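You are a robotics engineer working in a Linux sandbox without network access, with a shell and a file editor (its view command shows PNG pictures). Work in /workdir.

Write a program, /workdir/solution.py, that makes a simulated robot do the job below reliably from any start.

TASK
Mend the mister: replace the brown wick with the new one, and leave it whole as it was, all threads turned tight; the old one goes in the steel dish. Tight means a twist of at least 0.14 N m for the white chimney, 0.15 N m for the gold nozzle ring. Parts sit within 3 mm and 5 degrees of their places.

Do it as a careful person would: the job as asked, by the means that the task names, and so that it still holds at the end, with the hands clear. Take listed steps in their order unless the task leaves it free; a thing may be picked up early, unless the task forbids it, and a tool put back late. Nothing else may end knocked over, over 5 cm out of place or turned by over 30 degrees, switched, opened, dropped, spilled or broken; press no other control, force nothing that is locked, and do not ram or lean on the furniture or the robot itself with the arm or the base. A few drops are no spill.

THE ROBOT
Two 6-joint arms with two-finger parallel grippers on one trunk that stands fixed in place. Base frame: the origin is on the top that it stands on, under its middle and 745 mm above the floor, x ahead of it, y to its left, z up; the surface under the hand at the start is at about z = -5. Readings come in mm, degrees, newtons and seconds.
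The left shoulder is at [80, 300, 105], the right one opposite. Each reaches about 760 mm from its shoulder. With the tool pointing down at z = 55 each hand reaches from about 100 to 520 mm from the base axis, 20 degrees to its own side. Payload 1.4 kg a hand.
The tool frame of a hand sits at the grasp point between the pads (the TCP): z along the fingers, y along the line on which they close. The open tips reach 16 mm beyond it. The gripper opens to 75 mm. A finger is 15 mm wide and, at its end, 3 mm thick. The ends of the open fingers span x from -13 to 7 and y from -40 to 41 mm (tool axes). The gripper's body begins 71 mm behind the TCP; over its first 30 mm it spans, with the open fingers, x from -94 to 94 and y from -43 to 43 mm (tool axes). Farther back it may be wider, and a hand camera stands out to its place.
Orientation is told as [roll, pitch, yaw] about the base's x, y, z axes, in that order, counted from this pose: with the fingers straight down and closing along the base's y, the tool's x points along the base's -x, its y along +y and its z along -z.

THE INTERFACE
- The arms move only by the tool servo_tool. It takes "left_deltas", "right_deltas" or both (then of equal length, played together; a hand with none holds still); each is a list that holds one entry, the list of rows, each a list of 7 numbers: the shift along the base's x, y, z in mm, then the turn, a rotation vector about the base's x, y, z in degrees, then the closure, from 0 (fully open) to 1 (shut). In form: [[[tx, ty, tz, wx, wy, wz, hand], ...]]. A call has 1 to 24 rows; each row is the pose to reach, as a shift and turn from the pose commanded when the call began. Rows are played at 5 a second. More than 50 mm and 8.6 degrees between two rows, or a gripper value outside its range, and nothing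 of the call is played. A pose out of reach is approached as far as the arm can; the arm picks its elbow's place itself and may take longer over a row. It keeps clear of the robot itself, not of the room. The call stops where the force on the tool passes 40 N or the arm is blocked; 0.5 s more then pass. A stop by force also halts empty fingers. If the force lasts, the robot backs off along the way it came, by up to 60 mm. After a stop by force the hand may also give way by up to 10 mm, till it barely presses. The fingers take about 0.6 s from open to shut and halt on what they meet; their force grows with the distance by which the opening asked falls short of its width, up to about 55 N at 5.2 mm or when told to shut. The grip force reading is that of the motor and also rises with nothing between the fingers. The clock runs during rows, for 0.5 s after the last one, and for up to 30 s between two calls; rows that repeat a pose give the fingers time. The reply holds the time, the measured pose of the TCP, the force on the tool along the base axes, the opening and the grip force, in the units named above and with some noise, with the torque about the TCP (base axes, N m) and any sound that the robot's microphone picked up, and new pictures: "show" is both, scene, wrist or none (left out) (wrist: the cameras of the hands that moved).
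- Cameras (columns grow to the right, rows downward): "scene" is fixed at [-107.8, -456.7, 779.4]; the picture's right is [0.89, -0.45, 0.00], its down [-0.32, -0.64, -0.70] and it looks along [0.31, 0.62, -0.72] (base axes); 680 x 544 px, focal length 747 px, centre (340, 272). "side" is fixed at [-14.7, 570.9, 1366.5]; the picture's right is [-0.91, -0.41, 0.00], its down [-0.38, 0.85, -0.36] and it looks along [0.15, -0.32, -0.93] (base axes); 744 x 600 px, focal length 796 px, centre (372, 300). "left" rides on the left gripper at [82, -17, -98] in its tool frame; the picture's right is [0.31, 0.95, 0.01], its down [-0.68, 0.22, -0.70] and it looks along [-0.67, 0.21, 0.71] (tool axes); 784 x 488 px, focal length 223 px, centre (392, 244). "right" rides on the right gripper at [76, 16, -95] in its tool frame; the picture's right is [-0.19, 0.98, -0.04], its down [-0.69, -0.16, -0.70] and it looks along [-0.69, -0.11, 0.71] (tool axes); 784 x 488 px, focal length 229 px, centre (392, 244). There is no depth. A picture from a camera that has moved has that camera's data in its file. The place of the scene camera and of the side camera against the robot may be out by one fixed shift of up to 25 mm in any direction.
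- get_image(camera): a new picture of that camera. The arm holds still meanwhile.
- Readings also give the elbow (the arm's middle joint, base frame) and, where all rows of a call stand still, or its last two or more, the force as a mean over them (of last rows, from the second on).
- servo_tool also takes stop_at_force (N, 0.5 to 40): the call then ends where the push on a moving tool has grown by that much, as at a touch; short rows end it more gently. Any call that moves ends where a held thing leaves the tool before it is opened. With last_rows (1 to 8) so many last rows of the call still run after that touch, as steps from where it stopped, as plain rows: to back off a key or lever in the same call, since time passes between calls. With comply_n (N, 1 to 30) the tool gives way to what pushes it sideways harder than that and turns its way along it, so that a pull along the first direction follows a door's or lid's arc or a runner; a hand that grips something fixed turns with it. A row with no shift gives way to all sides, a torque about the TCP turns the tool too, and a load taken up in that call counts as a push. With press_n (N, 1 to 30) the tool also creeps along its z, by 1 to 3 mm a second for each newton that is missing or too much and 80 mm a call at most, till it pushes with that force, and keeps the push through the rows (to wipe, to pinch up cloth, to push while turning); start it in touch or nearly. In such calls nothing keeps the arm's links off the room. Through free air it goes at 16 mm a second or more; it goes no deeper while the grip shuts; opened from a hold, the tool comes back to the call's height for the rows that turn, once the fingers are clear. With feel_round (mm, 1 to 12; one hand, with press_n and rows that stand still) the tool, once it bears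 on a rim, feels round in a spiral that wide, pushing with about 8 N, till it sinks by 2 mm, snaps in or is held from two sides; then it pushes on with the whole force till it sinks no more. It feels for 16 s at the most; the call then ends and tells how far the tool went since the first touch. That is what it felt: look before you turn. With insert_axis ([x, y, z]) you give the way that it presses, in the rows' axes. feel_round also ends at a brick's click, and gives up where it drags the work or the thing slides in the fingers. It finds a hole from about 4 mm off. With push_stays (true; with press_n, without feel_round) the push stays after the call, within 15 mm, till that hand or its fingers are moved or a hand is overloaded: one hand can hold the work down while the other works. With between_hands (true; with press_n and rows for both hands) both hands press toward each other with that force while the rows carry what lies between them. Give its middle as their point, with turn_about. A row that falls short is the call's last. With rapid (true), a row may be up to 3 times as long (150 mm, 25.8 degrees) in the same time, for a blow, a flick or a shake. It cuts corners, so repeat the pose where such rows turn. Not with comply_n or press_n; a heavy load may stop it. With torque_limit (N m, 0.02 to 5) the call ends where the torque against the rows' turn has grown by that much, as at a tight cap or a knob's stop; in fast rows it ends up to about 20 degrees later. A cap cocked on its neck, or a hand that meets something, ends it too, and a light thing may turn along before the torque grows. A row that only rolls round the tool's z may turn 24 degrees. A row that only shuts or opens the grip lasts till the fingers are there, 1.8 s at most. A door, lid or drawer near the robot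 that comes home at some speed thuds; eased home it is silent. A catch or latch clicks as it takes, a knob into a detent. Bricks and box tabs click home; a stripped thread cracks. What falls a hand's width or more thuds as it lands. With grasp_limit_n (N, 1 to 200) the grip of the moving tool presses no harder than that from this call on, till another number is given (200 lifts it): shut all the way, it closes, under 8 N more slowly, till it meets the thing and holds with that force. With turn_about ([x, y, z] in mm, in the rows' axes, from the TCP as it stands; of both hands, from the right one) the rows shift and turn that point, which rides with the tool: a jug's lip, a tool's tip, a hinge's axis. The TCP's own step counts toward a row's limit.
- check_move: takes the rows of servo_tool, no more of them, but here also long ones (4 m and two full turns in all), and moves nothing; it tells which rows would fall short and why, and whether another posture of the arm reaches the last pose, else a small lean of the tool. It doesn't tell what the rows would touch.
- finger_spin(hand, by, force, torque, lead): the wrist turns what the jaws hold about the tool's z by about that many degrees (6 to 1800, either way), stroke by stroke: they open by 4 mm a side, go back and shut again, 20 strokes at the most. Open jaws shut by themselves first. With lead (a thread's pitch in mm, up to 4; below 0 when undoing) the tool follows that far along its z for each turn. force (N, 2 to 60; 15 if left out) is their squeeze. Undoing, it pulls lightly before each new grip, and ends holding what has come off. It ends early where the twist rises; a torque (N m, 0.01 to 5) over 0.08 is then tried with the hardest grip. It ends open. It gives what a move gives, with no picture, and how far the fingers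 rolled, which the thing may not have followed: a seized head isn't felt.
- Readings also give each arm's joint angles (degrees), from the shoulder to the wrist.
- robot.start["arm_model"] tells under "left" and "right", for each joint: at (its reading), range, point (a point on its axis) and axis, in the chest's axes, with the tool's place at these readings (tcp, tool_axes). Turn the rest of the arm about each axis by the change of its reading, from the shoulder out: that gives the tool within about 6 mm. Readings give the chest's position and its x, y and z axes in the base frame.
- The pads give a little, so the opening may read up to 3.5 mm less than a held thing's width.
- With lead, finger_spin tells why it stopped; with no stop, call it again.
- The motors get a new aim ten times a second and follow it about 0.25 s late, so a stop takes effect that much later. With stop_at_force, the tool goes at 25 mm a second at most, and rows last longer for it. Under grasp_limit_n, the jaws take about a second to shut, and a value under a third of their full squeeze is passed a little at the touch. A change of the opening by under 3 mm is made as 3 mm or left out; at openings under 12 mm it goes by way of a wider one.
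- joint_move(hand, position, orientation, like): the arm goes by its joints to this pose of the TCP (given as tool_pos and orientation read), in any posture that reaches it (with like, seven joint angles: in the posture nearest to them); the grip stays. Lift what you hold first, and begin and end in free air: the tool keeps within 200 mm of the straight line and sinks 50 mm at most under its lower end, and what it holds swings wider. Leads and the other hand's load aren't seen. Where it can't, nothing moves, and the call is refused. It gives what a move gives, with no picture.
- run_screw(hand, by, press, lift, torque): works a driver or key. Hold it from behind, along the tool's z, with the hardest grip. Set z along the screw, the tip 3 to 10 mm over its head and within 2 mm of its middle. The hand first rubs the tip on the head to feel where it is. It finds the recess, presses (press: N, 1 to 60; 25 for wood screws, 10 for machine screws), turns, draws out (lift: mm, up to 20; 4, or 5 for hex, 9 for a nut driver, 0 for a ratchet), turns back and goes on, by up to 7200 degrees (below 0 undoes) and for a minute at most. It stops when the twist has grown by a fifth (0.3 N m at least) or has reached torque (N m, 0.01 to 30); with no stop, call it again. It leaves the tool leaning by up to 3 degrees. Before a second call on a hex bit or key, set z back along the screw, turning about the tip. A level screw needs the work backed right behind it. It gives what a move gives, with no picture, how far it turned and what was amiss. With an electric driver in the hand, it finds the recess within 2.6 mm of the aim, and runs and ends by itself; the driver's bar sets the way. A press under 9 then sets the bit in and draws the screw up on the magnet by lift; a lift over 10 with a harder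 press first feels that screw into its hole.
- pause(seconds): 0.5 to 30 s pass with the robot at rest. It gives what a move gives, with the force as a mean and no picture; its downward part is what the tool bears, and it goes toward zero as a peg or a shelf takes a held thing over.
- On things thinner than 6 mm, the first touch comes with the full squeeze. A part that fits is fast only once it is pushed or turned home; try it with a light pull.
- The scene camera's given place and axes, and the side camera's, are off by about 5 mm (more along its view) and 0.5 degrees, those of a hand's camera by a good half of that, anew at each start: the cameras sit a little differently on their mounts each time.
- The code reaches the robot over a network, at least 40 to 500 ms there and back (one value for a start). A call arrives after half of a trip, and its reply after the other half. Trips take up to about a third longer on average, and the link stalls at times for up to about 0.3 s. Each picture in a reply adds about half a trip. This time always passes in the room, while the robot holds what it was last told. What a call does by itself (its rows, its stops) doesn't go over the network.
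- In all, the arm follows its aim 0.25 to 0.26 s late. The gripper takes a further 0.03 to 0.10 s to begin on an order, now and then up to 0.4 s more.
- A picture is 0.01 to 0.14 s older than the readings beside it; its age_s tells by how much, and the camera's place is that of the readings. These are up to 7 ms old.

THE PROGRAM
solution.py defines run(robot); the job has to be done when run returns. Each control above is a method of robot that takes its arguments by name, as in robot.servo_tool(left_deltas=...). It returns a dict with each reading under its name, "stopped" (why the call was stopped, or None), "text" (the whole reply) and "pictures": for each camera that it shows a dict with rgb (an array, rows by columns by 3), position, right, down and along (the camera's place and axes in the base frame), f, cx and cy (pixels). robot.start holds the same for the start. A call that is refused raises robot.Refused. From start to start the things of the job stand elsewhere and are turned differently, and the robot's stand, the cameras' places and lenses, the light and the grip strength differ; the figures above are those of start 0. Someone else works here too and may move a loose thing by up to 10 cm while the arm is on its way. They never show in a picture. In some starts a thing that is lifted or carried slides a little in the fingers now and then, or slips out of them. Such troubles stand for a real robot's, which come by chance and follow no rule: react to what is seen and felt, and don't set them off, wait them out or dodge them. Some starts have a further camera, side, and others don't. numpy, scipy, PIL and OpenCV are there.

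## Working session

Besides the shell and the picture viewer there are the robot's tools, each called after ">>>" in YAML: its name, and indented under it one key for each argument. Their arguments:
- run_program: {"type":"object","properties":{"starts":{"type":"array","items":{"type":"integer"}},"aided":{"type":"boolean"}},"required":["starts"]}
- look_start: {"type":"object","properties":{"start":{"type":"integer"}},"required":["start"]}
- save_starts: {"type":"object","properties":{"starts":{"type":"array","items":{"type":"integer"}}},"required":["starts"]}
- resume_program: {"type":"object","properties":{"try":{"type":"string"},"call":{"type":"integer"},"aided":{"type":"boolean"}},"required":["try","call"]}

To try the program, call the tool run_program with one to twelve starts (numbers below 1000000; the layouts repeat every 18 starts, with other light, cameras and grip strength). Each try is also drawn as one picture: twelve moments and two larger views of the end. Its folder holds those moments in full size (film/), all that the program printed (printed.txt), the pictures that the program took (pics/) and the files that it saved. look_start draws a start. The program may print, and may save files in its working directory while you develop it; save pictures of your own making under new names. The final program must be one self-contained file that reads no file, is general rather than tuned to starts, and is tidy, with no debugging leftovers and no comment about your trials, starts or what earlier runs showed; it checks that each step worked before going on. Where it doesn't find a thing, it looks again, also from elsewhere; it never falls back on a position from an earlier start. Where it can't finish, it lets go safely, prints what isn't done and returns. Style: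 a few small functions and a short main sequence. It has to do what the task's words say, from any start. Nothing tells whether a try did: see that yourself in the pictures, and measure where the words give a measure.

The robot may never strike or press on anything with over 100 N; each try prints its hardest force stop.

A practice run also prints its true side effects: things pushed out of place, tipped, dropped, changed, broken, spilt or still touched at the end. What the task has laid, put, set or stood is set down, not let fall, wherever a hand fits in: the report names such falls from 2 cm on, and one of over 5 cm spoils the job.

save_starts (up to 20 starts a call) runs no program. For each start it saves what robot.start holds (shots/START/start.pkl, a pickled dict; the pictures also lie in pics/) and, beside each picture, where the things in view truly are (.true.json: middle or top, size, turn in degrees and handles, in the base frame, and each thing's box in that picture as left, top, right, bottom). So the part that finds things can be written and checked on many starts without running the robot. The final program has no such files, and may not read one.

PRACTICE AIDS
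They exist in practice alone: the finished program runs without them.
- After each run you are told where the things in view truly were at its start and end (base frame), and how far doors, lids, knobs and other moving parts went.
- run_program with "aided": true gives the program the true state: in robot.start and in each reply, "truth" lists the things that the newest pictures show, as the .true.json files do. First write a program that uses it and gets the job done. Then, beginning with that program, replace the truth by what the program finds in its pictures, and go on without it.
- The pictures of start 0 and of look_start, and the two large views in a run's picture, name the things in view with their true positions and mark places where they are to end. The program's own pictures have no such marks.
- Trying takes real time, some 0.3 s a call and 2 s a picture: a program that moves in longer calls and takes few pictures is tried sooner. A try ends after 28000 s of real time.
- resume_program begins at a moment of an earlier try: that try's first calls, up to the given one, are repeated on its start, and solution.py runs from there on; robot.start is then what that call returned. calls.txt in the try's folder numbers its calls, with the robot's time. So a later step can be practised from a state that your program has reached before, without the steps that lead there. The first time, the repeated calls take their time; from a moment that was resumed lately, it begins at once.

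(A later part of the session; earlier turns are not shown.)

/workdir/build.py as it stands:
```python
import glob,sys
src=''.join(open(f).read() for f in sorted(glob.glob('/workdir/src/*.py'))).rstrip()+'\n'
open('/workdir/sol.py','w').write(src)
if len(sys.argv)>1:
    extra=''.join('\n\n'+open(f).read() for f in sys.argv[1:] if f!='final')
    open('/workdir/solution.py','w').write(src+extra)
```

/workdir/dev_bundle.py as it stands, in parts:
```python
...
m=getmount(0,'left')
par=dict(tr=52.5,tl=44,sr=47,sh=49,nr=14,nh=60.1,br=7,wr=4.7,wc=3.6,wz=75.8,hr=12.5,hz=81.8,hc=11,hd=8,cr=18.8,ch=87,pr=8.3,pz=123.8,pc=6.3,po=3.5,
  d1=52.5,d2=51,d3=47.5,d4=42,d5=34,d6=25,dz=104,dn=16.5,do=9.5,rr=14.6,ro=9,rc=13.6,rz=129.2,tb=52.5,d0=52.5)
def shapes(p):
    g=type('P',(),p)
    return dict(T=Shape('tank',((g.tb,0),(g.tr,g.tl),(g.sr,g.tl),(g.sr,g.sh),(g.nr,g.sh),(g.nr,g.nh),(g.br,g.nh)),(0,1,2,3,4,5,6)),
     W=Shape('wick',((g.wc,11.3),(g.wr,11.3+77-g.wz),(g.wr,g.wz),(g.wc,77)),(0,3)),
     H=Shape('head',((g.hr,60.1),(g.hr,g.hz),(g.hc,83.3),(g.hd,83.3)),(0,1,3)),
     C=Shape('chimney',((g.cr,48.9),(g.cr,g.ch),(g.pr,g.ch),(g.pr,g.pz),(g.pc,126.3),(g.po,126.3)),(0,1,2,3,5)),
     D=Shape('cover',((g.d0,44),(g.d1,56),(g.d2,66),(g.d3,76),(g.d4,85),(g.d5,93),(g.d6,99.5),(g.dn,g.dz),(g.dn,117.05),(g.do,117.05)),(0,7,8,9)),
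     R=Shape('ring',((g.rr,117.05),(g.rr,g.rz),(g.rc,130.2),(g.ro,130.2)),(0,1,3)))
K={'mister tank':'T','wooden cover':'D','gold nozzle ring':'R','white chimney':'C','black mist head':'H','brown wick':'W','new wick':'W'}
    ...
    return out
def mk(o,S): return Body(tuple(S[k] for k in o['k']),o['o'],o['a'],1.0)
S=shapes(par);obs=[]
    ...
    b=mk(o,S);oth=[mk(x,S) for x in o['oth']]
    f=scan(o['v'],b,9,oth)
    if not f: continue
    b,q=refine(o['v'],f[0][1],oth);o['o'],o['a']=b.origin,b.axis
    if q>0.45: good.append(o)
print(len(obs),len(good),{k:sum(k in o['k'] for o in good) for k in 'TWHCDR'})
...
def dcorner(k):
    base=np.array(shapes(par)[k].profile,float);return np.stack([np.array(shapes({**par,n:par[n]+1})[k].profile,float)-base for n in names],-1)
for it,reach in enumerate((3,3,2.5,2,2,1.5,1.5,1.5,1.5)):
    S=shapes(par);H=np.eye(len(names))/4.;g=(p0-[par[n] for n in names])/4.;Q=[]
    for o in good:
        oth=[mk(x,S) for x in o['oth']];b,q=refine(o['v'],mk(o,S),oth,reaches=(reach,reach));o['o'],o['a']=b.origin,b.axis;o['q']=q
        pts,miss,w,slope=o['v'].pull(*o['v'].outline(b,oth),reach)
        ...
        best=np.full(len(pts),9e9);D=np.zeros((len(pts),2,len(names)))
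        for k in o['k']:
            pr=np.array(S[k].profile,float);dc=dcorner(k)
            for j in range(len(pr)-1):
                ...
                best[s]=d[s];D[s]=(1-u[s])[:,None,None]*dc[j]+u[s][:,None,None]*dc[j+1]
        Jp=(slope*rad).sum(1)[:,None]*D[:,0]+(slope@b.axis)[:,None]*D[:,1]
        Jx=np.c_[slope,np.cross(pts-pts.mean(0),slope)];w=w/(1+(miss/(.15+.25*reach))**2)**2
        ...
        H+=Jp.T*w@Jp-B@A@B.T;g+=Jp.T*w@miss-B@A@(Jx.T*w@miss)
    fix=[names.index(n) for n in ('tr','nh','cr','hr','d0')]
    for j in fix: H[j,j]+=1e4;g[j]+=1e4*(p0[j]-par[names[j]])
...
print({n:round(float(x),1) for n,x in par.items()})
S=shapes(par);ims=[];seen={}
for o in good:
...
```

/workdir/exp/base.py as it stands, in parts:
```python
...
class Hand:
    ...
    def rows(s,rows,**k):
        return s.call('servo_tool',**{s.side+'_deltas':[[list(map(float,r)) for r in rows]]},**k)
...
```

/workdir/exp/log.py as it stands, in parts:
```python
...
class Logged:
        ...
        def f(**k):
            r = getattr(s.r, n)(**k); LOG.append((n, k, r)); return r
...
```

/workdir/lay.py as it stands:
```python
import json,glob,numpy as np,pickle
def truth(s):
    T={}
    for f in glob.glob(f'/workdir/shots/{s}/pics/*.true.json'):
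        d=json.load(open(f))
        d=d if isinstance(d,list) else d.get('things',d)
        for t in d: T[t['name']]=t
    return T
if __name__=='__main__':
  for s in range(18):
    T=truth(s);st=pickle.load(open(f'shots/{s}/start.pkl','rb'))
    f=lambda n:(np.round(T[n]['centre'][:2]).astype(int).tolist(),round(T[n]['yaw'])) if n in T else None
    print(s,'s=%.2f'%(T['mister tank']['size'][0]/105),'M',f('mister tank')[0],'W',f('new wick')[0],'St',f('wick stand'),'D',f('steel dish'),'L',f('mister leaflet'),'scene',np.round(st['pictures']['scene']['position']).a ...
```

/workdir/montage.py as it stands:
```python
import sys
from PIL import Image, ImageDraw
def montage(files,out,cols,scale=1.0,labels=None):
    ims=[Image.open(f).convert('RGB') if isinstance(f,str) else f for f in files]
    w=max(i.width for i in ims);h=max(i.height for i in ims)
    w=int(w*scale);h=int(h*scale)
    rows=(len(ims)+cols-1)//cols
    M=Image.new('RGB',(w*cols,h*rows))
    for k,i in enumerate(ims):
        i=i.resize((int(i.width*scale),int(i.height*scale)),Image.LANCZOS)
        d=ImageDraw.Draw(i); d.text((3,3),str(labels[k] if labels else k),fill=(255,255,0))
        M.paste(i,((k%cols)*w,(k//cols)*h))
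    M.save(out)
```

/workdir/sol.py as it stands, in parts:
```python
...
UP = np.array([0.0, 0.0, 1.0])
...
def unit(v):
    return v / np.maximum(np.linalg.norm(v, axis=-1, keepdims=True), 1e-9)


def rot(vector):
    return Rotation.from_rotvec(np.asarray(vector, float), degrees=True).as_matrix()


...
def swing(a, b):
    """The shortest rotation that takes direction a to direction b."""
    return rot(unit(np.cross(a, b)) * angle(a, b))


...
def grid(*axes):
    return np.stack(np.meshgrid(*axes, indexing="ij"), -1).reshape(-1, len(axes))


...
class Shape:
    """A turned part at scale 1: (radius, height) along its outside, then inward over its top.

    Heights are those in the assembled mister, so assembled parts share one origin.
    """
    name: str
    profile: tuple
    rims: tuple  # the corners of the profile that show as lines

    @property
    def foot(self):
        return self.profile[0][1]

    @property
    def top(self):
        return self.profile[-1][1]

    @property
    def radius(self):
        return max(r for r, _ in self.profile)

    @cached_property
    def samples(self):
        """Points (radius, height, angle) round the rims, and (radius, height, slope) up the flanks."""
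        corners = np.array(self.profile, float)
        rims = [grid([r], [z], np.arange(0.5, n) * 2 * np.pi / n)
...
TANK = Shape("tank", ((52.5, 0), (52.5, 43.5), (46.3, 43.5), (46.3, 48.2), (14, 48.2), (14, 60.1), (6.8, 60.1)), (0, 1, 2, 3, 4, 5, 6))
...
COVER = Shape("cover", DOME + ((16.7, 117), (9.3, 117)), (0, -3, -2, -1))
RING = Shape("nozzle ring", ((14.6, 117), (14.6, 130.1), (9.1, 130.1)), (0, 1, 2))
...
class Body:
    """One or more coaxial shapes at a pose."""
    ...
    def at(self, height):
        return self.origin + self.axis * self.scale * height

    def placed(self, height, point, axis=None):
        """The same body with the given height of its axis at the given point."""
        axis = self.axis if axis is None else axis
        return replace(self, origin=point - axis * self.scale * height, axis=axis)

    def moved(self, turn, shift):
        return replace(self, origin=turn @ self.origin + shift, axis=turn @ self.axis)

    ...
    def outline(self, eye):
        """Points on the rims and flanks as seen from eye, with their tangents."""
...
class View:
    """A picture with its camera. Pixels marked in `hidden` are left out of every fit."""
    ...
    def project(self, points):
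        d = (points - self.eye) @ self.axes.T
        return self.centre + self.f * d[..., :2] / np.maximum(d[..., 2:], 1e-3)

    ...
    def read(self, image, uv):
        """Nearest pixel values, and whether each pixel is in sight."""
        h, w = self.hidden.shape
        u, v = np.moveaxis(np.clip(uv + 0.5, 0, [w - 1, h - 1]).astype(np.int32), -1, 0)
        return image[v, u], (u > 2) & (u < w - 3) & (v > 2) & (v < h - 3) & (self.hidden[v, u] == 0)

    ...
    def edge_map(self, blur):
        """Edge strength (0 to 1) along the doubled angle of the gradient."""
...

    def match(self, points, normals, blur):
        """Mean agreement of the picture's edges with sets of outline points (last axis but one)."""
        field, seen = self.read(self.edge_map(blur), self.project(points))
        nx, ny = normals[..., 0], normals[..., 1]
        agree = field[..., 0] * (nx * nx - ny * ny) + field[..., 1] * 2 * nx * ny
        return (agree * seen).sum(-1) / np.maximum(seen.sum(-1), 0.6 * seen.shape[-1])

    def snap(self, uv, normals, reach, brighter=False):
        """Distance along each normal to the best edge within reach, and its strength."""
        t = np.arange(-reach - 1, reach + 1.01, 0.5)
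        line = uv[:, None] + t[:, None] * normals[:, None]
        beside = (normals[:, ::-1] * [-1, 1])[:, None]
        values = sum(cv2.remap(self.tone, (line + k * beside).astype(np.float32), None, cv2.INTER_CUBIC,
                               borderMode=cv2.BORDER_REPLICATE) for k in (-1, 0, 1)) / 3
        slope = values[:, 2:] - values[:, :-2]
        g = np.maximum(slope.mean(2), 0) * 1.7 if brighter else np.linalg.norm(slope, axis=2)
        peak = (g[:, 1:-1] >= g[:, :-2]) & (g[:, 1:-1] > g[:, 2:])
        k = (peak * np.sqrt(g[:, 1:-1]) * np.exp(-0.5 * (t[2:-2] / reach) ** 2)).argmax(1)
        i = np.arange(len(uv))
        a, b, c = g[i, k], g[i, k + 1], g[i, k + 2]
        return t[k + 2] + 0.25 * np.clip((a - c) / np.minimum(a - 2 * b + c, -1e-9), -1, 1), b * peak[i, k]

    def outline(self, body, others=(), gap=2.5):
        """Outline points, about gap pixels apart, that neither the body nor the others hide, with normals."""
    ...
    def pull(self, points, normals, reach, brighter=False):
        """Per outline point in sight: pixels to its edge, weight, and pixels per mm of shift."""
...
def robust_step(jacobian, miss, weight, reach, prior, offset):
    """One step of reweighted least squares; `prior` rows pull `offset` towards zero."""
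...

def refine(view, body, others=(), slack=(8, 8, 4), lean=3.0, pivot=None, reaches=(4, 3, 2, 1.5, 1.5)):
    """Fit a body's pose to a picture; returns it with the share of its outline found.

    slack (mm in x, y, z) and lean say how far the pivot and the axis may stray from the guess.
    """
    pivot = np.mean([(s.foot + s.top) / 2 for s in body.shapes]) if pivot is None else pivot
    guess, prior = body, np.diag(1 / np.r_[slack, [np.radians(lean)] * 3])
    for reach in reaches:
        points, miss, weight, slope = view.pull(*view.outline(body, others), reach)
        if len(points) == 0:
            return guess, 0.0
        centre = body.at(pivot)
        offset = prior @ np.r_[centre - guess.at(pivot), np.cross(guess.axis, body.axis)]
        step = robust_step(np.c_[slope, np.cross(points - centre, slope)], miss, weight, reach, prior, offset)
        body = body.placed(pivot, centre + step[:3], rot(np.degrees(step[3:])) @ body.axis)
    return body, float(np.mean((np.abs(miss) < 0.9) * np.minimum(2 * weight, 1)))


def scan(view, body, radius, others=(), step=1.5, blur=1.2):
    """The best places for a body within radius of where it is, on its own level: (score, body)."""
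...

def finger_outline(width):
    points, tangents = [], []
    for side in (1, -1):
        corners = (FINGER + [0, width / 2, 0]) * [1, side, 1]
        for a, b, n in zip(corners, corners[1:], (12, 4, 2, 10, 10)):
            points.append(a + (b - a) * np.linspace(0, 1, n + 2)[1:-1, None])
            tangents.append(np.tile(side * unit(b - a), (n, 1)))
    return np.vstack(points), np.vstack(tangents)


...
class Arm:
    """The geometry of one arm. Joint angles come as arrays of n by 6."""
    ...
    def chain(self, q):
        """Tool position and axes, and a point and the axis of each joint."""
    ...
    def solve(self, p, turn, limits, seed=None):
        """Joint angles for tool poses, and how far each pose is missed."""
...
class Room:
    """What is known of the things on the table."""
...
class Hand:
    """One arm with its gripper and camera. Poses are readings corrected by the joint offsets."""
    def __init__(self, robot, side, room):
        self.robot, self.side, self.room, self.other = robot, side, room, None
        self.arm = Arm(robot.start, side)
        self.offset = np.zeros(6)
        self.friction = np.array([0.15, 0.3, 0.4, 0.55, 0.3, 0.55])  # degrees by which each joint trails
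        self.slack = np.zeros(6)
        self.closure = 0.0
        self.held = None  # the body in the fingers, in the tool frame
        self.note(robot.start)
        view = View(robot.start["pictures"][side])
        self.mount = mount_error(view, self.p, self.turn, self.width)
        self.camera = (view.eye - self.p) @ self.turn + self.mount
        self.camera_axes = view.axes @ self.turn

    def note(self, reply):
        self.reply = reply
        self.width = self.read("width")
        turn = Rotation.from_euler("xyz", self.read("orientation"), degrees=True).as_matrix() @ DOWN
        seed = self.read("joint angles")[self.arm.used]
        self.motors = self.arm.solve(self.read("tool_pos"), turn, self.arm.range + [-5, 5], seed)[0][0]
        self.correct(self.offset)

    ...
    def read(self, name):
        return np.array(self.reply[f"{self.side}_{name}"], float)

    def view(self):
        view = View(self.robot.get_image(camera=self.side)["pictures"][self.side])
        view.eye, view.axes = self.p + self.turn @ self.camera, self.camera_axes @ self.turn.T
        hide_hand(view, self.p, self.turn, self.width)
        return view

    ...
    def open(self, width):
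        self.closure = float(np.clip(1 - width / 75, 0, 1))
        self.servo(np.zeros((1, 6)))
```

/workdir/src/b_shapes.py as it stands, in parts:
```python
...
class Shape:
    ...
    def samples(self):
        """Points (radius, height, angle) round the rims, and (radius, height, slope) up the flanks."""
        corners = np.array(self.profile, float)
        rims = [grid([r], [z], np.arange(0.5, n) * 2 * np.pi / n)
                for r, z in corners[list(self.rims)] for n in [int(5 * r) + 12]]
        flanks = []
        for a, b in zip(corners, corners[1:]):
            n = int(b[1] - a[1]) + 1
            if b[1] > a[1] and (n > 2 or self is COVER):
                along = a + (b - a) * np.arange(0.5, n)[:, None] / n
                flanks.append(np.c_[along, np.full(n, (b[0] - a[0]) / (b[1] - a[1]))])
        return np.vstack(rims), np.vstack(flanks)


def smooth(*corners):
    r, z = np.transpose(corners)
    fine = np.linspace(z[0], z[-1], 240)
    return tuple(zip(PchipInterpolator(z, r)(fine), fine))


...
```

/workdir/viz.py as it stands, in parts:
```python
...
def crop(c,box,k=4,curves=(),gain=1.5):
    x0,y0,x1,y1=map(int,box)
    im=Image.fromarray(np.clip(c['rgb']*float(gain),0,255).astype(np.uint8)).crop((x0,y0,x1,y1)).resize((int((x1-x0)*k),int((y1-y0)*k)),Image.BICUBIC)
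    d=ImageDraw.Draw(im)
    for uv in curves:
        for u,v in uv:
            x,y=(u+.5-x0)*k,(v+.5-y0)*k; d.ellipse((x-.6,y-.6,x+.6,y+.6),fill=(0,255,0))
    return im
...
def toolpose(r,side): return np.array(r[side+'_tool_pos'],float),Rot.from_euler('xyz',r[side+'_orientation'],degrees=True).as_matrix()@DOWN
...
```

View /workdir/m1.png

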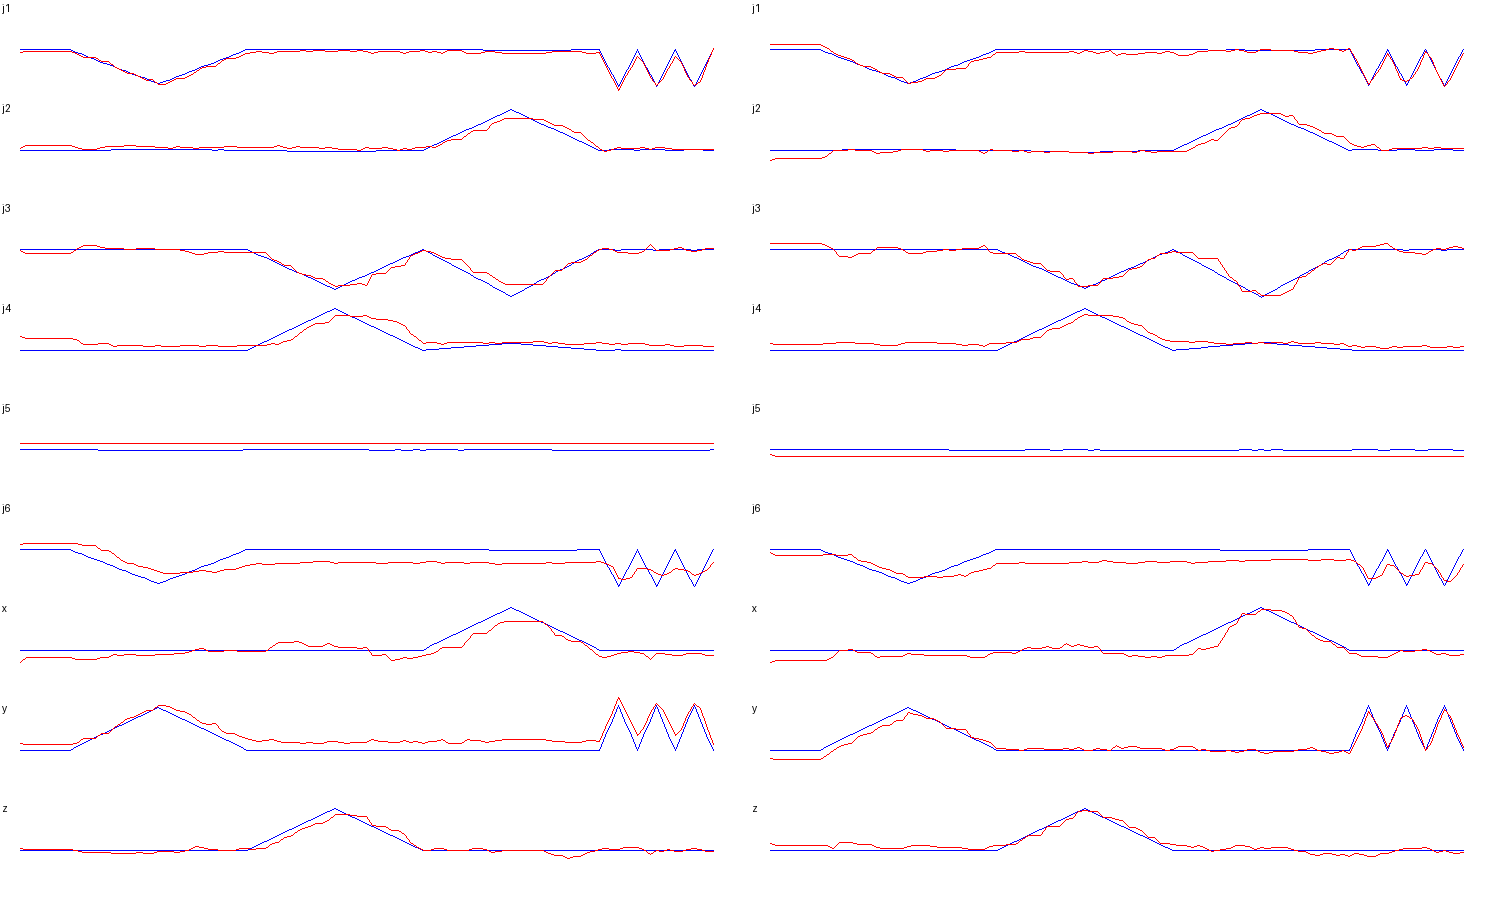

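```bash
cd /workdir
python3 - <<'E'
p='/workdir/src/c_vision.py';s=open(p).read()
a=s.index('    def match(');b=s.index('    def snap(')
s=s[:a]+'''    def match(self, uv, normals, blur):
        """Mean agreement of the picture's edges with sets of outline pixels (last axis but one)."""
        field, seen = self.read(self.edge_map(blur), uv)
        nx, ny = normals[..., 0], normals[..., 1]
        agree = field[..., 0] * (nx * nx - ny * ny) + field[..., 1] * 2 * nx * ny
        return (agree * seen).sum(-1) / np.maximum(seen.sum(-1), 0.6 * seen.shape[-1])

'''+s[b:]
a=s.index('def refine(');b=s.index('def finger_outline')
s=s[:a]+'''def refine(view, body, guess, slack, lean, others):
    """Fit a body to a picture's edges; slack (mm, per axis) and lean tie it to the guess.

    Returns the share of its outline that was found, less the strain on that tie, and the body.
    """
    prior = np.zeros((6, 6))
    prior[:3, :3], prior[3:, 3:] = slack, np.eye(3) / np.radians(lean)
    for reach in (3, 2.5, 2, 1.5, 1.5):
        points, miss, weight, slope = view.pull(*view.outline(body, others), reach)
        if len(points) == 0:
            return 0.0, guess
        offset = prior @ np.r_[body.middle - guess.middle, np.cross(guess.axis, body.axis)]
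        step = robust_step(np.c_[slope, np.cross(points - body.middle, slope)], miss, weight, reach, prior, offset)
        body = body.shifted(step[:3], np.degrees(step[3:]))
    return np.mean((np.abs(miss) < 0.9) * np.minimum(2 * weight, 1)) - 0.004 * offset @ offset, body


def sweep(view, body, radius, others):
    """The likeliest places for a body within radius of where it is, on its own level."""
    step = max(2.0, 2 * np.linalg.norm(body.middle - view.eye) / view.f)
    fine = grid(*[np.arange(-6, 7) * step] * 2, [0])
    n = int(radius / (13 * step) + 0.5)
    found = []
    for patch in grid(*[np.arange(-n, n + 1) * 13 * step] * 2, [0]):
        points, normals = view.outline(body.shifted(patch), others, 4)
        if len(points) > 8:
            score = view.match(view.project(points + fine[:, None]), normals, 2)
            found.append((score.max(), patch + fine[score.argmax()]))
    return [body.shifted(shift) for _, shift in sorted(found, key=lambda f: -f[0])[:3]]


def locate(view, guess, slack=(6, 6, 4), lean=2.0, others=(), axes=np.eye(3), radius=0):
    """Find a body near a guess, or up to radius beside it: (share of the outline found, body)."""
    tie = axes.T / np.array(slack, float)[:, None]
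    fits = [(0.0, guess)]
    for start in sweep(view, guess, radius, others) if radius else [guess]:
        points, normals = view.outline(start, others, 3.5)
        if len(points) < 8:
            continue
        ray, depth = unit(start.middle - view.eye), np.linalg.norm(start.middle - view.eye)
        across = swing(view.axes[2], ray) @ view.axes[:2].T * 1.5 * depth / view.f
        n = min(int(2 * max(slack) / np.linalg.norm(across[:, 0])) + 1, 9)
        shifts = grid(*[np.arange(-n, n + 1)] * 2) @ across.T
        moves = view.project(start.middle + shifts) - view.project(start.middle)
        leans = grid(*[np.linspace(-1.5, 1.5, 1 + 2 * int(lean / 2)) * lean * (lean >= 2)] * 2) @ swing(UP, start.axis)[:, :2].T
        tries = []
        for by in leans:
            for along in np.arange(-2, 3) * min(slack):
                uv = view.project((points - start.middle) @ rot(by).T + start.middle + along * ray)
                score = view.match(uv + moves[:, None], normals, 1.2)
                score -= 0.004 * (((shifts + along * ray) @ tie.T) ** 2).sum(1) + 0.004 * by @ by / lean ** 2
                tries.append((score.max(), start.shifted(shifts[score.argmax()] + along * ray, by)))
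        fits += [refine(view, body, start, tie, lean, others) for _, body in sorted(tries, key=lambda t: -t[0])[:5]]
    return max(fits, key=lambda f: f[0])


'''+s[b:]
open(p,'w').write(s)
p='/workdir/src/b_shapes.py';s=open(p).read()
s=s.replace('''    def placed(self''','''    @property
    def middle(self):
        return self.at((self.shapes[0].foot + self.shapes[-1].top) / 2)

    def shifted(self, shift, by=(0, 0, 0)):
        """The same body shifted, and turned about its middle."""
        return self.moved(rot(by), self.middle + shift - rot(by) @ self.middle)

    def placed(self''')
open(p,'w').write(s)
p='/workdir/src/e_hand.py';s=open(p).read()
s=s.replace("np.array([0.15, 0.3, 0.4, 0.55, 0.3, 0.55])","np.array([0.1, 0.15, 0.2, 0.55, 0.35, 0.5])")
open(p,'w').write(s)
E
python3 build.py
cat > dev_err.py <<'E'
from viz import *
from sol import *
import sys,time
class Fake:
    def __init__(s,st): s.start=st
    def get_image(s,camera): return s.pic
def views(run):
    L=pickle.load(open(run+'/log.pkl','rb'));rb=Fake(L[0][2]);H={s:Hand(rb,s,Room()) for s in('left','right')};last=L[0][2]
    for i,(n,k,r) in enumerate(L):
        if 'left_tool_pos' in r: last=r
        if n=='get_image' and k['camera'] in H:
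            h=H[k['camera']];h.note(last);rb.pic=r
            yield i,h,h.view(),r['pictures'][h.side],{t['name']:t for t in r.get('truth',[])}
def drawn(c,v,bs,size=170,gain=1.7):
    uv=np.vstack([v.project(v.outline(b,[o for o in bs if o is not b])[0]) for b in bs]);uv=uv[v.read(v.hidden,uv)[1]]
    if len(uv)<3: return Image.new('RGB',(2*size,2*size))
    c0=(uv.min(0)+uv.max(0))/2;R=np.ptp(uv,axis=0).max()/2+8;return crop(c,(*(c0-R),*(c0+R)),size/R,[uv],gain)
if __name__=='__main__':
  ims=[]
  for run in sys.argv[1:]:
    out=[]
    for i,h,v,c,T in views(run):
        if i<23 or 'mister tank' not in T: continue
        t=T['mister tank'];g=Body((TANK,COVER,RING),np.r_[t['centre'][:2],t['foot_top_z'][0]],UP,t['size'][0]/105)
        t0=time.time();q,b=locate(v,g,(10,10,8),4,radius=30)
        print(run[-7:],i,'%.2f'%q,'q',h.q.round(0),'d',b.middle-g.middle,'tilt',np.degrees(b.axis[:2]),'%.1fs'%(time.time()-t0))
        out.append((h.side,h.motors,(b.middle-h.p)@h.turn,b.axis@h.turn,g.middle,q,h.camera));ims.append(drawn(c,v,[b],105))
    pickle.dump(out,open(run+'/fits.pkl','wb'))
  montage(ims,'m1.png',7)
E
python3 dev_err.py runs/011_start8 runs/011_start14
```

```text
_start8 24 0.79 q [ 95. -15. 104.  74. 113. -51.] d [ 1.78 -1.2  -1.81] tilt [ 0.3  -0.99] 1.1s
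_start8 26 0.82 q [ 76. -32. 118.  69.  87. -49.] d [ 0.34 -3.69 -0.53] tilt [ 0.39 -0.89] 1.3s
_start8 28 0.75 q [104. -13.  99.  82.  88. -35.] d [  1.29 -10.75  -2.89] tilt [ 1.15 -0.09] 1.6s
_start8 30 0.80 q [ 69.  -9.  96.  82.  73. -21.] d [ 0.88 -5.7  -0.78] tilt [1.22 0.23] 1.3s
_start8 32 0.78 q [ 78. -22. 105.  73.  69. -22.] d [ 1.77 -7.82  0.51] tilt [0.77 0.02] 1.9s
_start8 50 0.80 q [ 81. -50. 113.  74.  79. -22.] d [ 1.61 -7.06 -1.04] tilt [-0.06 -1.32] 1.6s
_start8 52 0.83 q [ 59. -13. 106.  79.  81. -14.] d [-0.92 -3.14 -0.29] tilt [ 1.49 -0.33] 1.3s
_start8 54 0.75 q [ 72. -11.  95.  75.  71. -10.] d [ 3.52 -6.06 -1.71] tilt [1.26 0.35] 1.8s
_start8 56 0.79 q [86. -7. 98. 77. 93. 18.] d [ 3.54 -3.74 -1.17] tilt [ 2.12 -0.53] 1.4s
_start8 58 0.83 q [62. -2. 82. 84. 83. 20.] d [ 3.49  1.1  -1.27] tilt [1.34 0.39] 1.1s
_start8 76 0.83 q [ 85. -17.  99.  86. 111.  38.] d [-0.13  2.18 -1.55] tilt [ 2.18 -1.66] 1.6s
_start8 78 0.71 q [ 85. -36. 123.  64. 120.  43.] d [ 2.72  4.47 -2.31] tilt [ 0.69 -1.87] 2.7s
_start8 80 0.82 q [ 57. -26. 113.  83.  94.  51.] d [-2.77  0.08 -1.7 ] tilt [ 2.23 -0.79] 1.5s
_start8 82 0.76 q [60. -7. 94. 84. 96. 64.] d [-1.51  3.7  -1.88] tilt [-0.03 -0.97] 1.2s
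start14 24 0.80 q [ 58. -18. 108.  83.  81. -72.] d [ 4.55 -5.39 -4.39] tilt [0.34 3.05] 1.4s
start14 26 0.88 q [ 29.   4.  86.  85.  66. -67.] d [-0.32 -5.07 -3.48] tilt [0.39 2.56] 1.6s
start14 28 0.71 q [ 60.   3.  90.  78.  91. -66.] d [ 5.26 -7.45 -1.29] tilt [-0.73 -0.02] 1.2s
start14 30 0.78 q [ 26.  -0.  97.  78.  63. -63.] d [-0.93 -4.45 -4.  ] tilt [0.62 2.96] 1.8s
start14 32 0.86 q [ 29.  -7. 100.  67.  67. -58.] d [ 0.2  -3.68 -3.74] tilt [0.52 2.66] 2.1s
start14 50 0.83 q [ 33. -33. 121.  67.  80. -34.] d [ 2.58 -4.06 -6.92] tilt [1.45 3.2 ] 1.5s
start14 52 0.84 q [ 37. -19. 110.  62.  86. -24.] d [ 3.13 -5.06 -5.25] tilt [1.03 2.59] 1.8s
start14 54 0.86 q [ 66. -26. 110.  65. 112.  -9.] d [ 9.46 -6.74 -3.37] tilt [0.75 2.85] 1.7s
start14 56 0.81 q [45. -3. 95. 73. 84. -1.] d [ 5.6  -7.06 -4.33] tilt [1.12 2.22] 1.4s
start14 58 0.87 q [45.  6. 86. 86. 78. 12.] d [ 5.74 -6.98 -4.94] tilt [0.8 1.6] 1.1s
start14 76 0.76 q [ 67. -34. 125.  49. 102.  32.] d [ 9.1  -7.31 -3.46] tilt [1.09 2.06] 2.0s
start14 78 0.85 q [ 55. -10.  85.  83. 103.  48.] d [ 11.55 -11.05  -4.84] tilt [0.48 1.97] 1.2s
start14 80 0.84 q [ 57. -17. 102.  80. 111.  54.] d [  8.16 -10.15  -3.81] tilt [0.7  2.18] 1.4s
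start14 82 0.88 q [ 55. -36. 123.  63. 102.  73.] d [ 8.76 -9.15 -5.74] tilt [1.   2.27] 1.2s
```

View /workdir/m1.png

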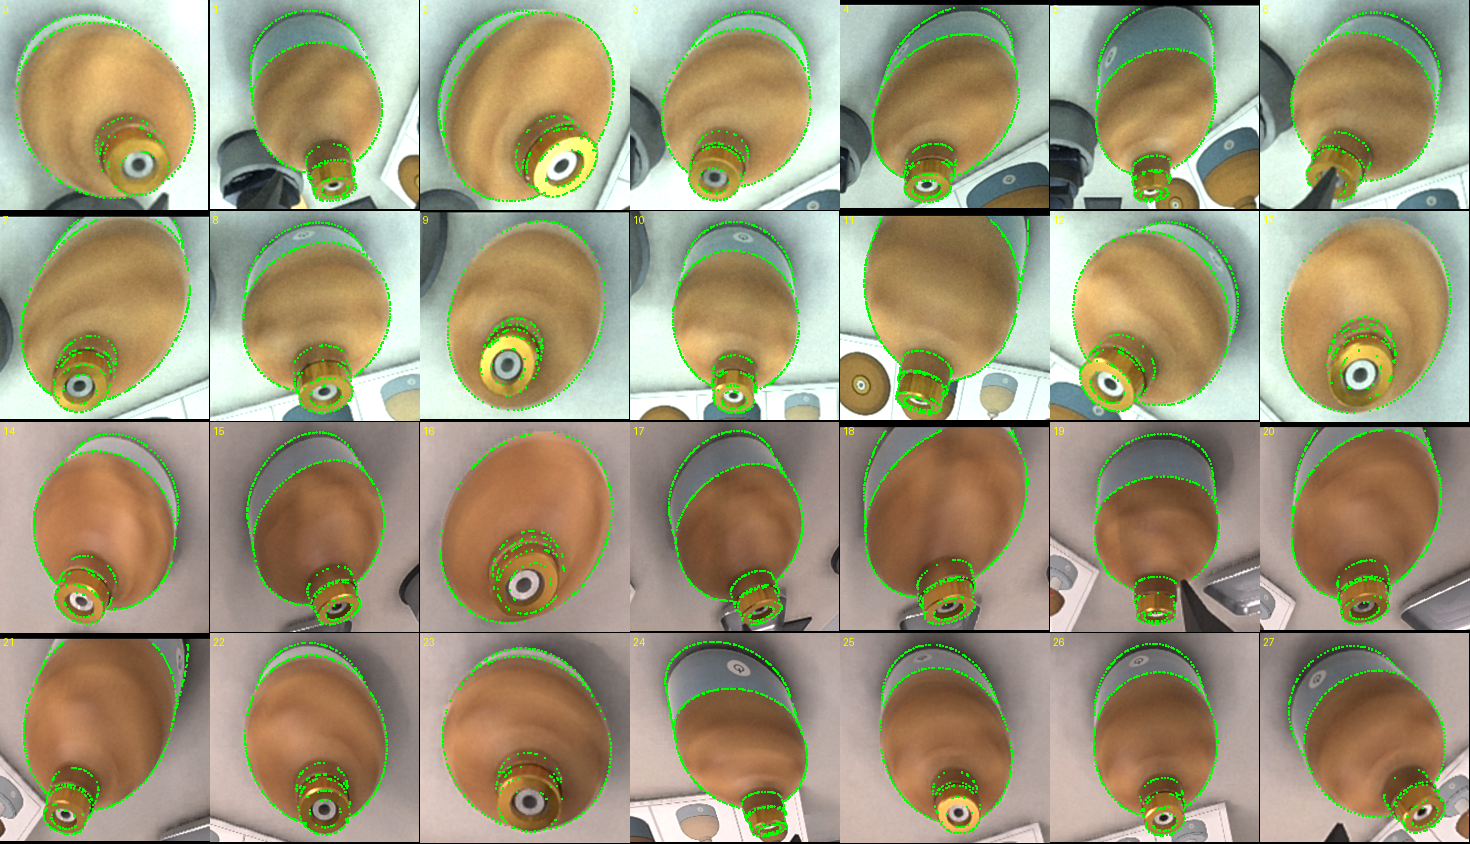

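```bash
cd /workdir; cat > dev_cal.py <<'E'
from viz import *
from sol import *
from scipy.optimize import least_squares
for run in ('runs/011_start8','runs/011_start14'):
    F=pickle.load(open(run+'/fits.pkl','rb'));st=pickle.load(open(run+'/log.pkl','rb'))[0][2];A=Arm(st,F[0][0])
    Q=np.array([f[1] for f in F]);M=np.array([f[2] for f in F]);X=np.array([f[3] for f in F]);G=F[0][4];cam=F[0][6]
    for mode in ('none','off','off+s','off+s+camrot','off+s+camrot+sag'):
        def res(x,raw=False):
            d=x[:6]*('off' in mode);k=1+x[9]/100*('+s' in mode);cr=rot(x[10:13]*('camrot' in mode))
            p,R,pts,ax=A.chain(Q+d)
            if 'sag' in mode:
                tq=(np.cross(p[:,None]-R[:,None,:,2]*110-R[:,None,:,0]*35-pts,-UP)*ax).sum(2)/100
                p,R,pts,ax=A.chain(Q+d+tq*x[13:19])
            m=(cam+(M-cam)*k)@cr.T;e=p+np.einsum('nij,nj->ni',R,m)-G-x[6:9];t=np.degrees(np.einsum('nij,nj->ni',R,X@cr.T)[:,:2])
            if raw: return e,t
            return np.r_[e.ravel(),t.ravel()*1.5,x[:6]/3,x[9]/5,x[10:13]/1,x[13:]/1]
        x=least_squares(res,np.zeros(19)).x;e,t=res(x,1)
        print(run[-7:],mode,'rms',e.std(0),np.sqrt((t**2).mean(0)),'off',x[:6],'pos',x[6:9],'s%',x[9].round(2),x[10:13],x[13:] if 'sag' in mode else '')
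E
python3 dev_cal.py
```

```text
_start8 none rms [1.88 4.42 0.83] [1.31 0.93] off [0. 0. 0. 0. 0. 0.] pos [ 1.12 -2.69 -1.31] s% 0.0 [0. 0. 0.] 
_start8 off rms [1.09 1.42 0.88] [0.93 0.54] off [ 0.   -0.74  0.31 -0.34  1.32  3.07] pos [ 4.65 -2.84 -0.08] s% 0.0 [0. 0. 0.] 
_start8 off+s rms [0.69 1.24 0.8 ] [0.89 0.53] off [ 0.   -0.76  0.89 -0.9   1.35  2.97] pos [ 4.38 -1.85  0.92] s% -1.69 [0. 0. 0.] 
_start8 off+s+camrot rms [0.68 1.08 0.79] [0.8  0.54] off [-0.   -0.77  0.74 -0.85  1.26  4.26] pos [ 3.87 -2.54  1.11] s% -1.39 [-0.19  0.14  1.51] 
_start8 off+s+camrot+sag rms [0.63 0.97 0.72] [0.78 0.47] off [ 0.   -1.51 -0.25  0.14  1.3   4.34] pos [ 3.2  -0.    4.53] s% -1.85 [-0.15 -0.09  1.57] [ 0.    0.35  0.16 -0.38  0.79  0.05]
start14 none rms [3.78 2.17 1.27] [0.85 2.42] off [0. 0. 0. 0. 0. 0.] pos [ 5.2  -6.69 -4.25] s% 0.0 [0. 0. 0.] 
start14 off rms [1.94 1.23 1.11] [0.67 0.86] off [ 0.   -0.49 -0.31 -1.34 -1.44  0.04] pos [6.84 5.58 0.38] s% 0.0 [0. 0. 0.] 
start14 off+s rms [0.98 0.55 0.52] [0.64 0.87] off [ 0.   -0.89 -1.17 -0.02 -1.2   0.33] pos [3.78 0.65 9.43] s% -2.3 [0. 0. 0.] 
start14 off+s+camrot rms [1.03 0.61 0.49] [0.6  0.85] off [-0.   -0.84 -1.07 -0.08 -1.2   0.47] pos [3.7  0.53 9.12] s% -2.48 [ 0.11 -0.13 -0.06] 
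start14 off+s+camrot+sag rms [0.94 0.54 0.5 ] [0.49 0.75] off [ 0.   -2.77  0.44 -0.26 -1.35  0.18] pos [ 0.99 -1.96  7.97] s% -3.09 [ 0.18 -0.3   0.07] [-0.    0.59 -0.17 -0.04  0.74  0.05]
```

```bash
cd /workdir; cat > dev_scale.py <<'E'
from viz import *
from sol import *
from lay import truth
for cam in ('scene','side'):
  K=[];E=[]
  for s in range(18):
    st=pickle.load(open(f'shots/{s}/start.pkl','rb'));v=View(st['pictures'][cam]);T=truth(s);t=T['mister tank']
    sc=np.mean([t['size'][0]/105,(T['gold nozzle ring']['foot_top_z'][1]-t['foot_top_z'][0])/130.2])
    g=Body((TANK,COVER,RING),np.r_[t['centre'][:2],t['foot_top_z'][0]],UP,sc)
    ray=unit(g.middle-v.eye);ax=swing(UP,ray)
    q,b=locate(v,g,(15,15,30),1,axes=ax,radius=20)
    if q>.5: K.append(np.linalg.norm(b.middle-v.eye)/np.linalg.norm(g.middle-v.eye));E.append(((b.middle-g.middle)@ax)[:2])
  print(cam,len(K),np.round(100*(np.array(K)-1),1),np.mean(K),np.linalg.norm(E,axis=1).round(0))
E
python3 dev_scale.py
```

```text
scene 18 [ 1.  -0.2  2.1  0.   2.3  3.1  1.6  1.6  0.5  1.1  3.5  1.5  1.5 -0.1  0.8  1.5  2.4  0.2] 1.0137201159450195 [24.  8. 31. 18. 15. 23. 21. 14. 10. 26. 18.  8. 26. 29.  3. 12. 15. 11.]
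side 17 [0.8 1.6 0.9 0.8 0.8 2.3 2.1 1.4 1.7 2.5 1.6 0.7 1.8 1.3 1.  1.5 0.5] 1.013893901707635 [27. 18. 29. 20. 16. 20. 13. 18. 10. 22. 19. 16. 16. 18. 26. 16. 24.]
```

```bash
cd /workdir; sed -i 's/(n > 2 or self is COVER)/(n > 2 or len(corners) > 20)/' src/b_shapes.py; python3 build.py
python3 - <<'E'
s=open('/workdir/dev_bundle.py').read()
s=s.replace("par=dict(","import dev_err\nfrom dev_err import drawn\npar=dict(")
a=s.index('par=dict(');b=s.index('def shapes')
s=s[:a]+"par={'tr':52,'tl':43.5,'sr':46,'sh':48.2,'nr':13.8,'nh':60.1,'br':6.7,'wr':4.6,'wc':3.6,'wz':75.8,'hr':12.3,'hz':81.8,'hc':11.0,'hd':8.4,'cr':18.5,'ch':84.8,'pr':8.3,'pz':124.4,'pc':6.3,'po':3.6,'d1':52,'d2':50.3,'d3':46.3,'d4':40.3,'d5':31.0,'d6':22.7,'dz':103.5,'dn':16.5,'do':9.2,'rr':14.4,'ro':9.0,'tb':52,'d0':52,'df':44,'rz':130.1}\n"+s[b:]
s=s.replace("((g.d0,44),(g.d1,56),(g.d2,66),(g.d3,76),(g.d4,85),(g.d5,93),(g.d6,99.5),(g.dn,g.dz),(g.dn,117.05),(g.do,117.05)),(0,7,8,9))","smooth((g.d0,g.df),(g.d1,56),(g.d2,66),(g.d3,76),(g.d4,85),(g.d5,93),(g.d6,99.5),(g.dn,g.dz))+((g.dn,117.05),(g.do,117.05)),(0,-3,-2,-1))")
s=s.replace("((g.rr,117.05),(g.rr,g.rz),(g.rc,130.2),(g.ro,130.2)),(0,1,3))","((g.rr,117.05),(g.rr,g.rz),(g.ro,g.rz)),(0,1,2))")
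s=s.replace("o['a'],1.0)","o['a'],o.get('s',1.0))")
s=s.replace("good=[]\n","""for run in ('runs/011_start8','runs/011_start14'):
    for i,h,v,c,T in dev_err.views(run):
        if i<23: continue
        t=T['mister tank'];obs.append(dict(k=list('TDR'),o=np.r_[t['centre'][:2],t['foot_top_z'][0]],a=UP,v=v,c=c,oth=[],s=t['size'][0]/105,big=1))
good=[]
""")
s=s.replace("""    f=scan(o['v'],b,9,oth)
    if not f: continue
    b,q=refine(o['v'],f[0][1],oth);o['o'],o['a']=b.origin,b.axis
    if q>0.45""","""    q,b=locate(o['v'],b,(10,10,8) if 'big' in o else (5,5,4),3,oth);o['o'],o['a']=b.origin,b.axis
    if q>0.55""")
s=s.replace("b,q=refine(o['v'],mk(o,S),oth,reaches=(reach,reach));","q,b=refine(o['v'],mk(o,S),mk(o,S),np.eye(3)/4,2,oth);")
s=s.replace("Jp=(slope*rad).sum(1)[:,None]*D[:,0]+(slope@b.axis)[:,None]*D[:,1]","Jp=b.scale*((slope*rad).sum(1)[:,None]*D[:,0]+(slope@b.axis)[:,None]*D[:,1])")
s=s.replace("for n in ('tr','nh','cr','hr','d0')","for n in ('nh',)").replace("(3,3,2.5,2,2,1.5,1.5,1.5,1.5)","(2.5,2,2,1.5,1.5,1.5,1.5,1.5)")
s=s.replace("        for k in o['k']:\n            pr=np.array(S[k].profile,float);dc=dcorner(k)","        for k in o['k']:\n            pr=np.array(S[k].profile,float);dc=DC[k]")
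s=s.replace("    S=shapes(par);H=","    DC={k:dcorner(k) for k in 'TWHCDR'};S=shapes(par);H=")
s=s[:s.index("S=shapes(par);ims=[]")]+"print(np.sort([o['q'] for o in good])[::8])\n"
open('/workdir/dev_bundle.py','w').write(s)
E
time python3 dev_bundle.py
```

```text
154 147 {'T': 75, 'W': 16, 'H': 29, 'C': 33, 'D': 52, 'R': 45}
0 0.858 0.5
1 0.862 0.27
2 0.866 0.18
3 0.867 0.11
4 0.867 0.11
5 0.867 0.2
6 0.868 0.18
7 0.868 0.1
{'tr': 53.2, 'tl': 42.6, 'sr': 46.8, 'sh': 47.3, 'nr': 14.2, 'nh': 60.1, 'br': 7.4, 'wr': 4.6, 'wc': 3.6, 'wz': 75.8, 'hr': 12.6, 'hz': 81.8, 'hc': 11.0, 'hd': 8.5, 'cr': 19.3, 'ch': 83.9, 'pr': 8.7, 'pz': 124.3, 'pc': 6.7, 'po': 3.7, 'd1': 52.6, 'd2': 50.8, 'd3': 46.1, 'd4': 40.3, 'd5': 30.4, 'd6': 22.2, 'dz': 102.9, 'dn': 16.7, 'do': 9.3, 'rr': 14.5, 'ro': 9.1, 'tb': 53.0, 'd0': 53.1, 'df': 42.6, 'rz': 130.5}
[0.63 0.73 0.76 0.81 0.82 0.83 0.84 0.84 0.85 0.86 0.87 0.87 0.89 0.91 0.94 0.97 0.98 0.99 1.  ]
real	1m4.613s
user	1m3.474s
sys	0m1.195s
```

```bash
cd /workdir; python3 - <<'E'
s=open('/workdir/dev_bundle.py').read()
s=s.replace("'rz':130.1}","'rz':130.1,'tz':0,'ct':117.05,'pt':126.3,'cf':48.9,'ht':83.3,'hf':60.1,'rf':117.05}")
s=s.replace("(g.tb,0)","(g.tb,g.tz)").replace("(g.dn,117.05),(g.do,117.05)","(g.dn,g.ct),(g.do,g.ct)").replace("(g.pc,126.3),(g.po,126.3)","(g.pc,g.pt),(g.po,g.pt)").replace("(g.cr,48.9)","(g.cr,g.cf)")
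s=s.replace("(g.hc,83.3),(g.hd,83.3)","(g.hc,g.ht),(g.hd,g.ht)").replace("(g.hr,60.1)","(g.hr,g.hf)").replace("(g.rr,117.05)","(g.rr,g.rf)")
s=s.replace("for n in ('nh',)","for n in ('tl','tr')").replace("'tr':52,'tl':43.5","'tr':52.5,'tl':44")
s+='''
from scipy.optimize import least_squares
S=shapes(par);st=pickle.load(open('shots/0/start.pkl','rb'));A=Arm(st,'left');rows=[]
for o in good:
    if 'big' in o or o['q']<.7: continue
    rd=o['c']['read'];p,R=toolpose(rd,'left');b=mk(o,S)
    T=o['c']['truth'];name=[n for n in K if K[n]==o['k'][0] and n in T]
    name=min(name,key=lambda n:np.linalg.norm(np.array(T[n]['centre'])-b.middle));sh=S[K[name]]
    if 'T' in o['k']: name='mister tank';sh=S['T']
    q=A.solve(p,R,A.range+[-9,9],np.array(rd['left_joint angles'])[A.used])[0][0]
    rows.append((''.join(sorted(o['k'])),q,(b.at((sh.foot+sh.top)/2)-p)@R,b.axis@R,np.array(T[name]['centre']),(o['v'].eye-p)@R))
pickle.dump(rows,open('rows.pkl','wb'))
kinds=sorted({r[0] for r in rows});Q,M,X,G,C=(np.array([r[i] for r in rows]) for i in range(1,6));ki=np.array([kinds.index(r[0]) for r in rows]);big=np.array(['T' in r[0] for r in rows])
def res(x):
    p,R,_,_=A.chain(Q+x[:6]);m=C+(M-C)*(1+x[9:][ki]/100)[:,None]
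    e=p+np.einsum('nij,nj->ni',R,m)-G-x[6:9];t=np.degrees(np.einsum('nij,nj->ni',R,X)[:,:2])[big]
    return np.r_[e.ravel(),t.ravel(),x[:6]/3,x[6:9]/2,x[9:]/10]
x=least_squares(res,np.zeros(9+len(kinds)),loss='soft_l1').x
print(x[:9],{k:(round(float(v),1),int((ki==i).sum())) for i,(k,v) in enumerate(zip(kinds,x[9:]))},np.median(np.abs(res(x)[:3*len(Q)])))
'''
open('/workdir/dev_bundle.py','w').write(s)
E
time python3 dev_bundle.py
```

```text
154 147 {'T': 75, 'W': 16, 'H': 29, 'C': 33, 'D': 52, 'R': 45}
0 0.866 0.79
1 0.874 0.49
2 0.873 0.44
3 0.873 0.24
4 0.871 0.3
5 0.872 0.3
6 0.872 0.37
7 0.873 0.46
{'tr': 52.5, 'tl': 44.0, 'sr': 46.2, 'sh': 48.6, 'nr': 13.8, 'nh': 60.6, 'br': 7.0, 'wr': 4.6, 'wc': 3.6, 'wz': 75.8, 'hr': 12.4, 'hz': 82.5, 'hc': 11.0, 'hd': 8.4, 'cr': 19.0, 'ch': 84.4, 'pr': 8.5, 'pz': 124.5, 'pc': 6.3, 'po': 3.6, 'd1': 51.8, 'd2': 50.1, 'd3': 45.5, 'd4': 39.7, 'd5': 29.7, 'd6': 21.7, 'dz': 102.7, 'dn': 16.2, 'do': 9.0, 'rr': 14.3, 'ro': 9.0, 'tb': 52.4, 'd0': 52.3, 'df': 43.5, 'rz': 129.8, 'tz': 3.4, 'ct': 116.7, 'pt': 126.5, 'cf': 48.8, 'ht': 83.9, 'hf': 61.2, 'rf': 116.4}
[0.62 0.74 0.77 0.8  0.81 0.83 0.84 0.85 0.86 0.87 0.87 0.89 0.9  0.92 0.94 0.97 0.98 1.   1.  ]
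[ 1.1   0.56  0.07  0.11  1.6  -1.28 -1.82  0.51  0.42] {'C': (-1.4, 13), 'CDRT': (1.1, 4), 'CDT': (1.2, 7), 'CT': (0.6, 9), 'D': (-1.0, 13), 'H': (0.7, 17), 'HT': (0.8, 12), 'R': (-0.4, 13), 'T': (0.7, 14), 'W': (-1.5, 16)} 0.716330812202998
real	1m15.243s
user	1m13.953s
sys	0m1.305s
```

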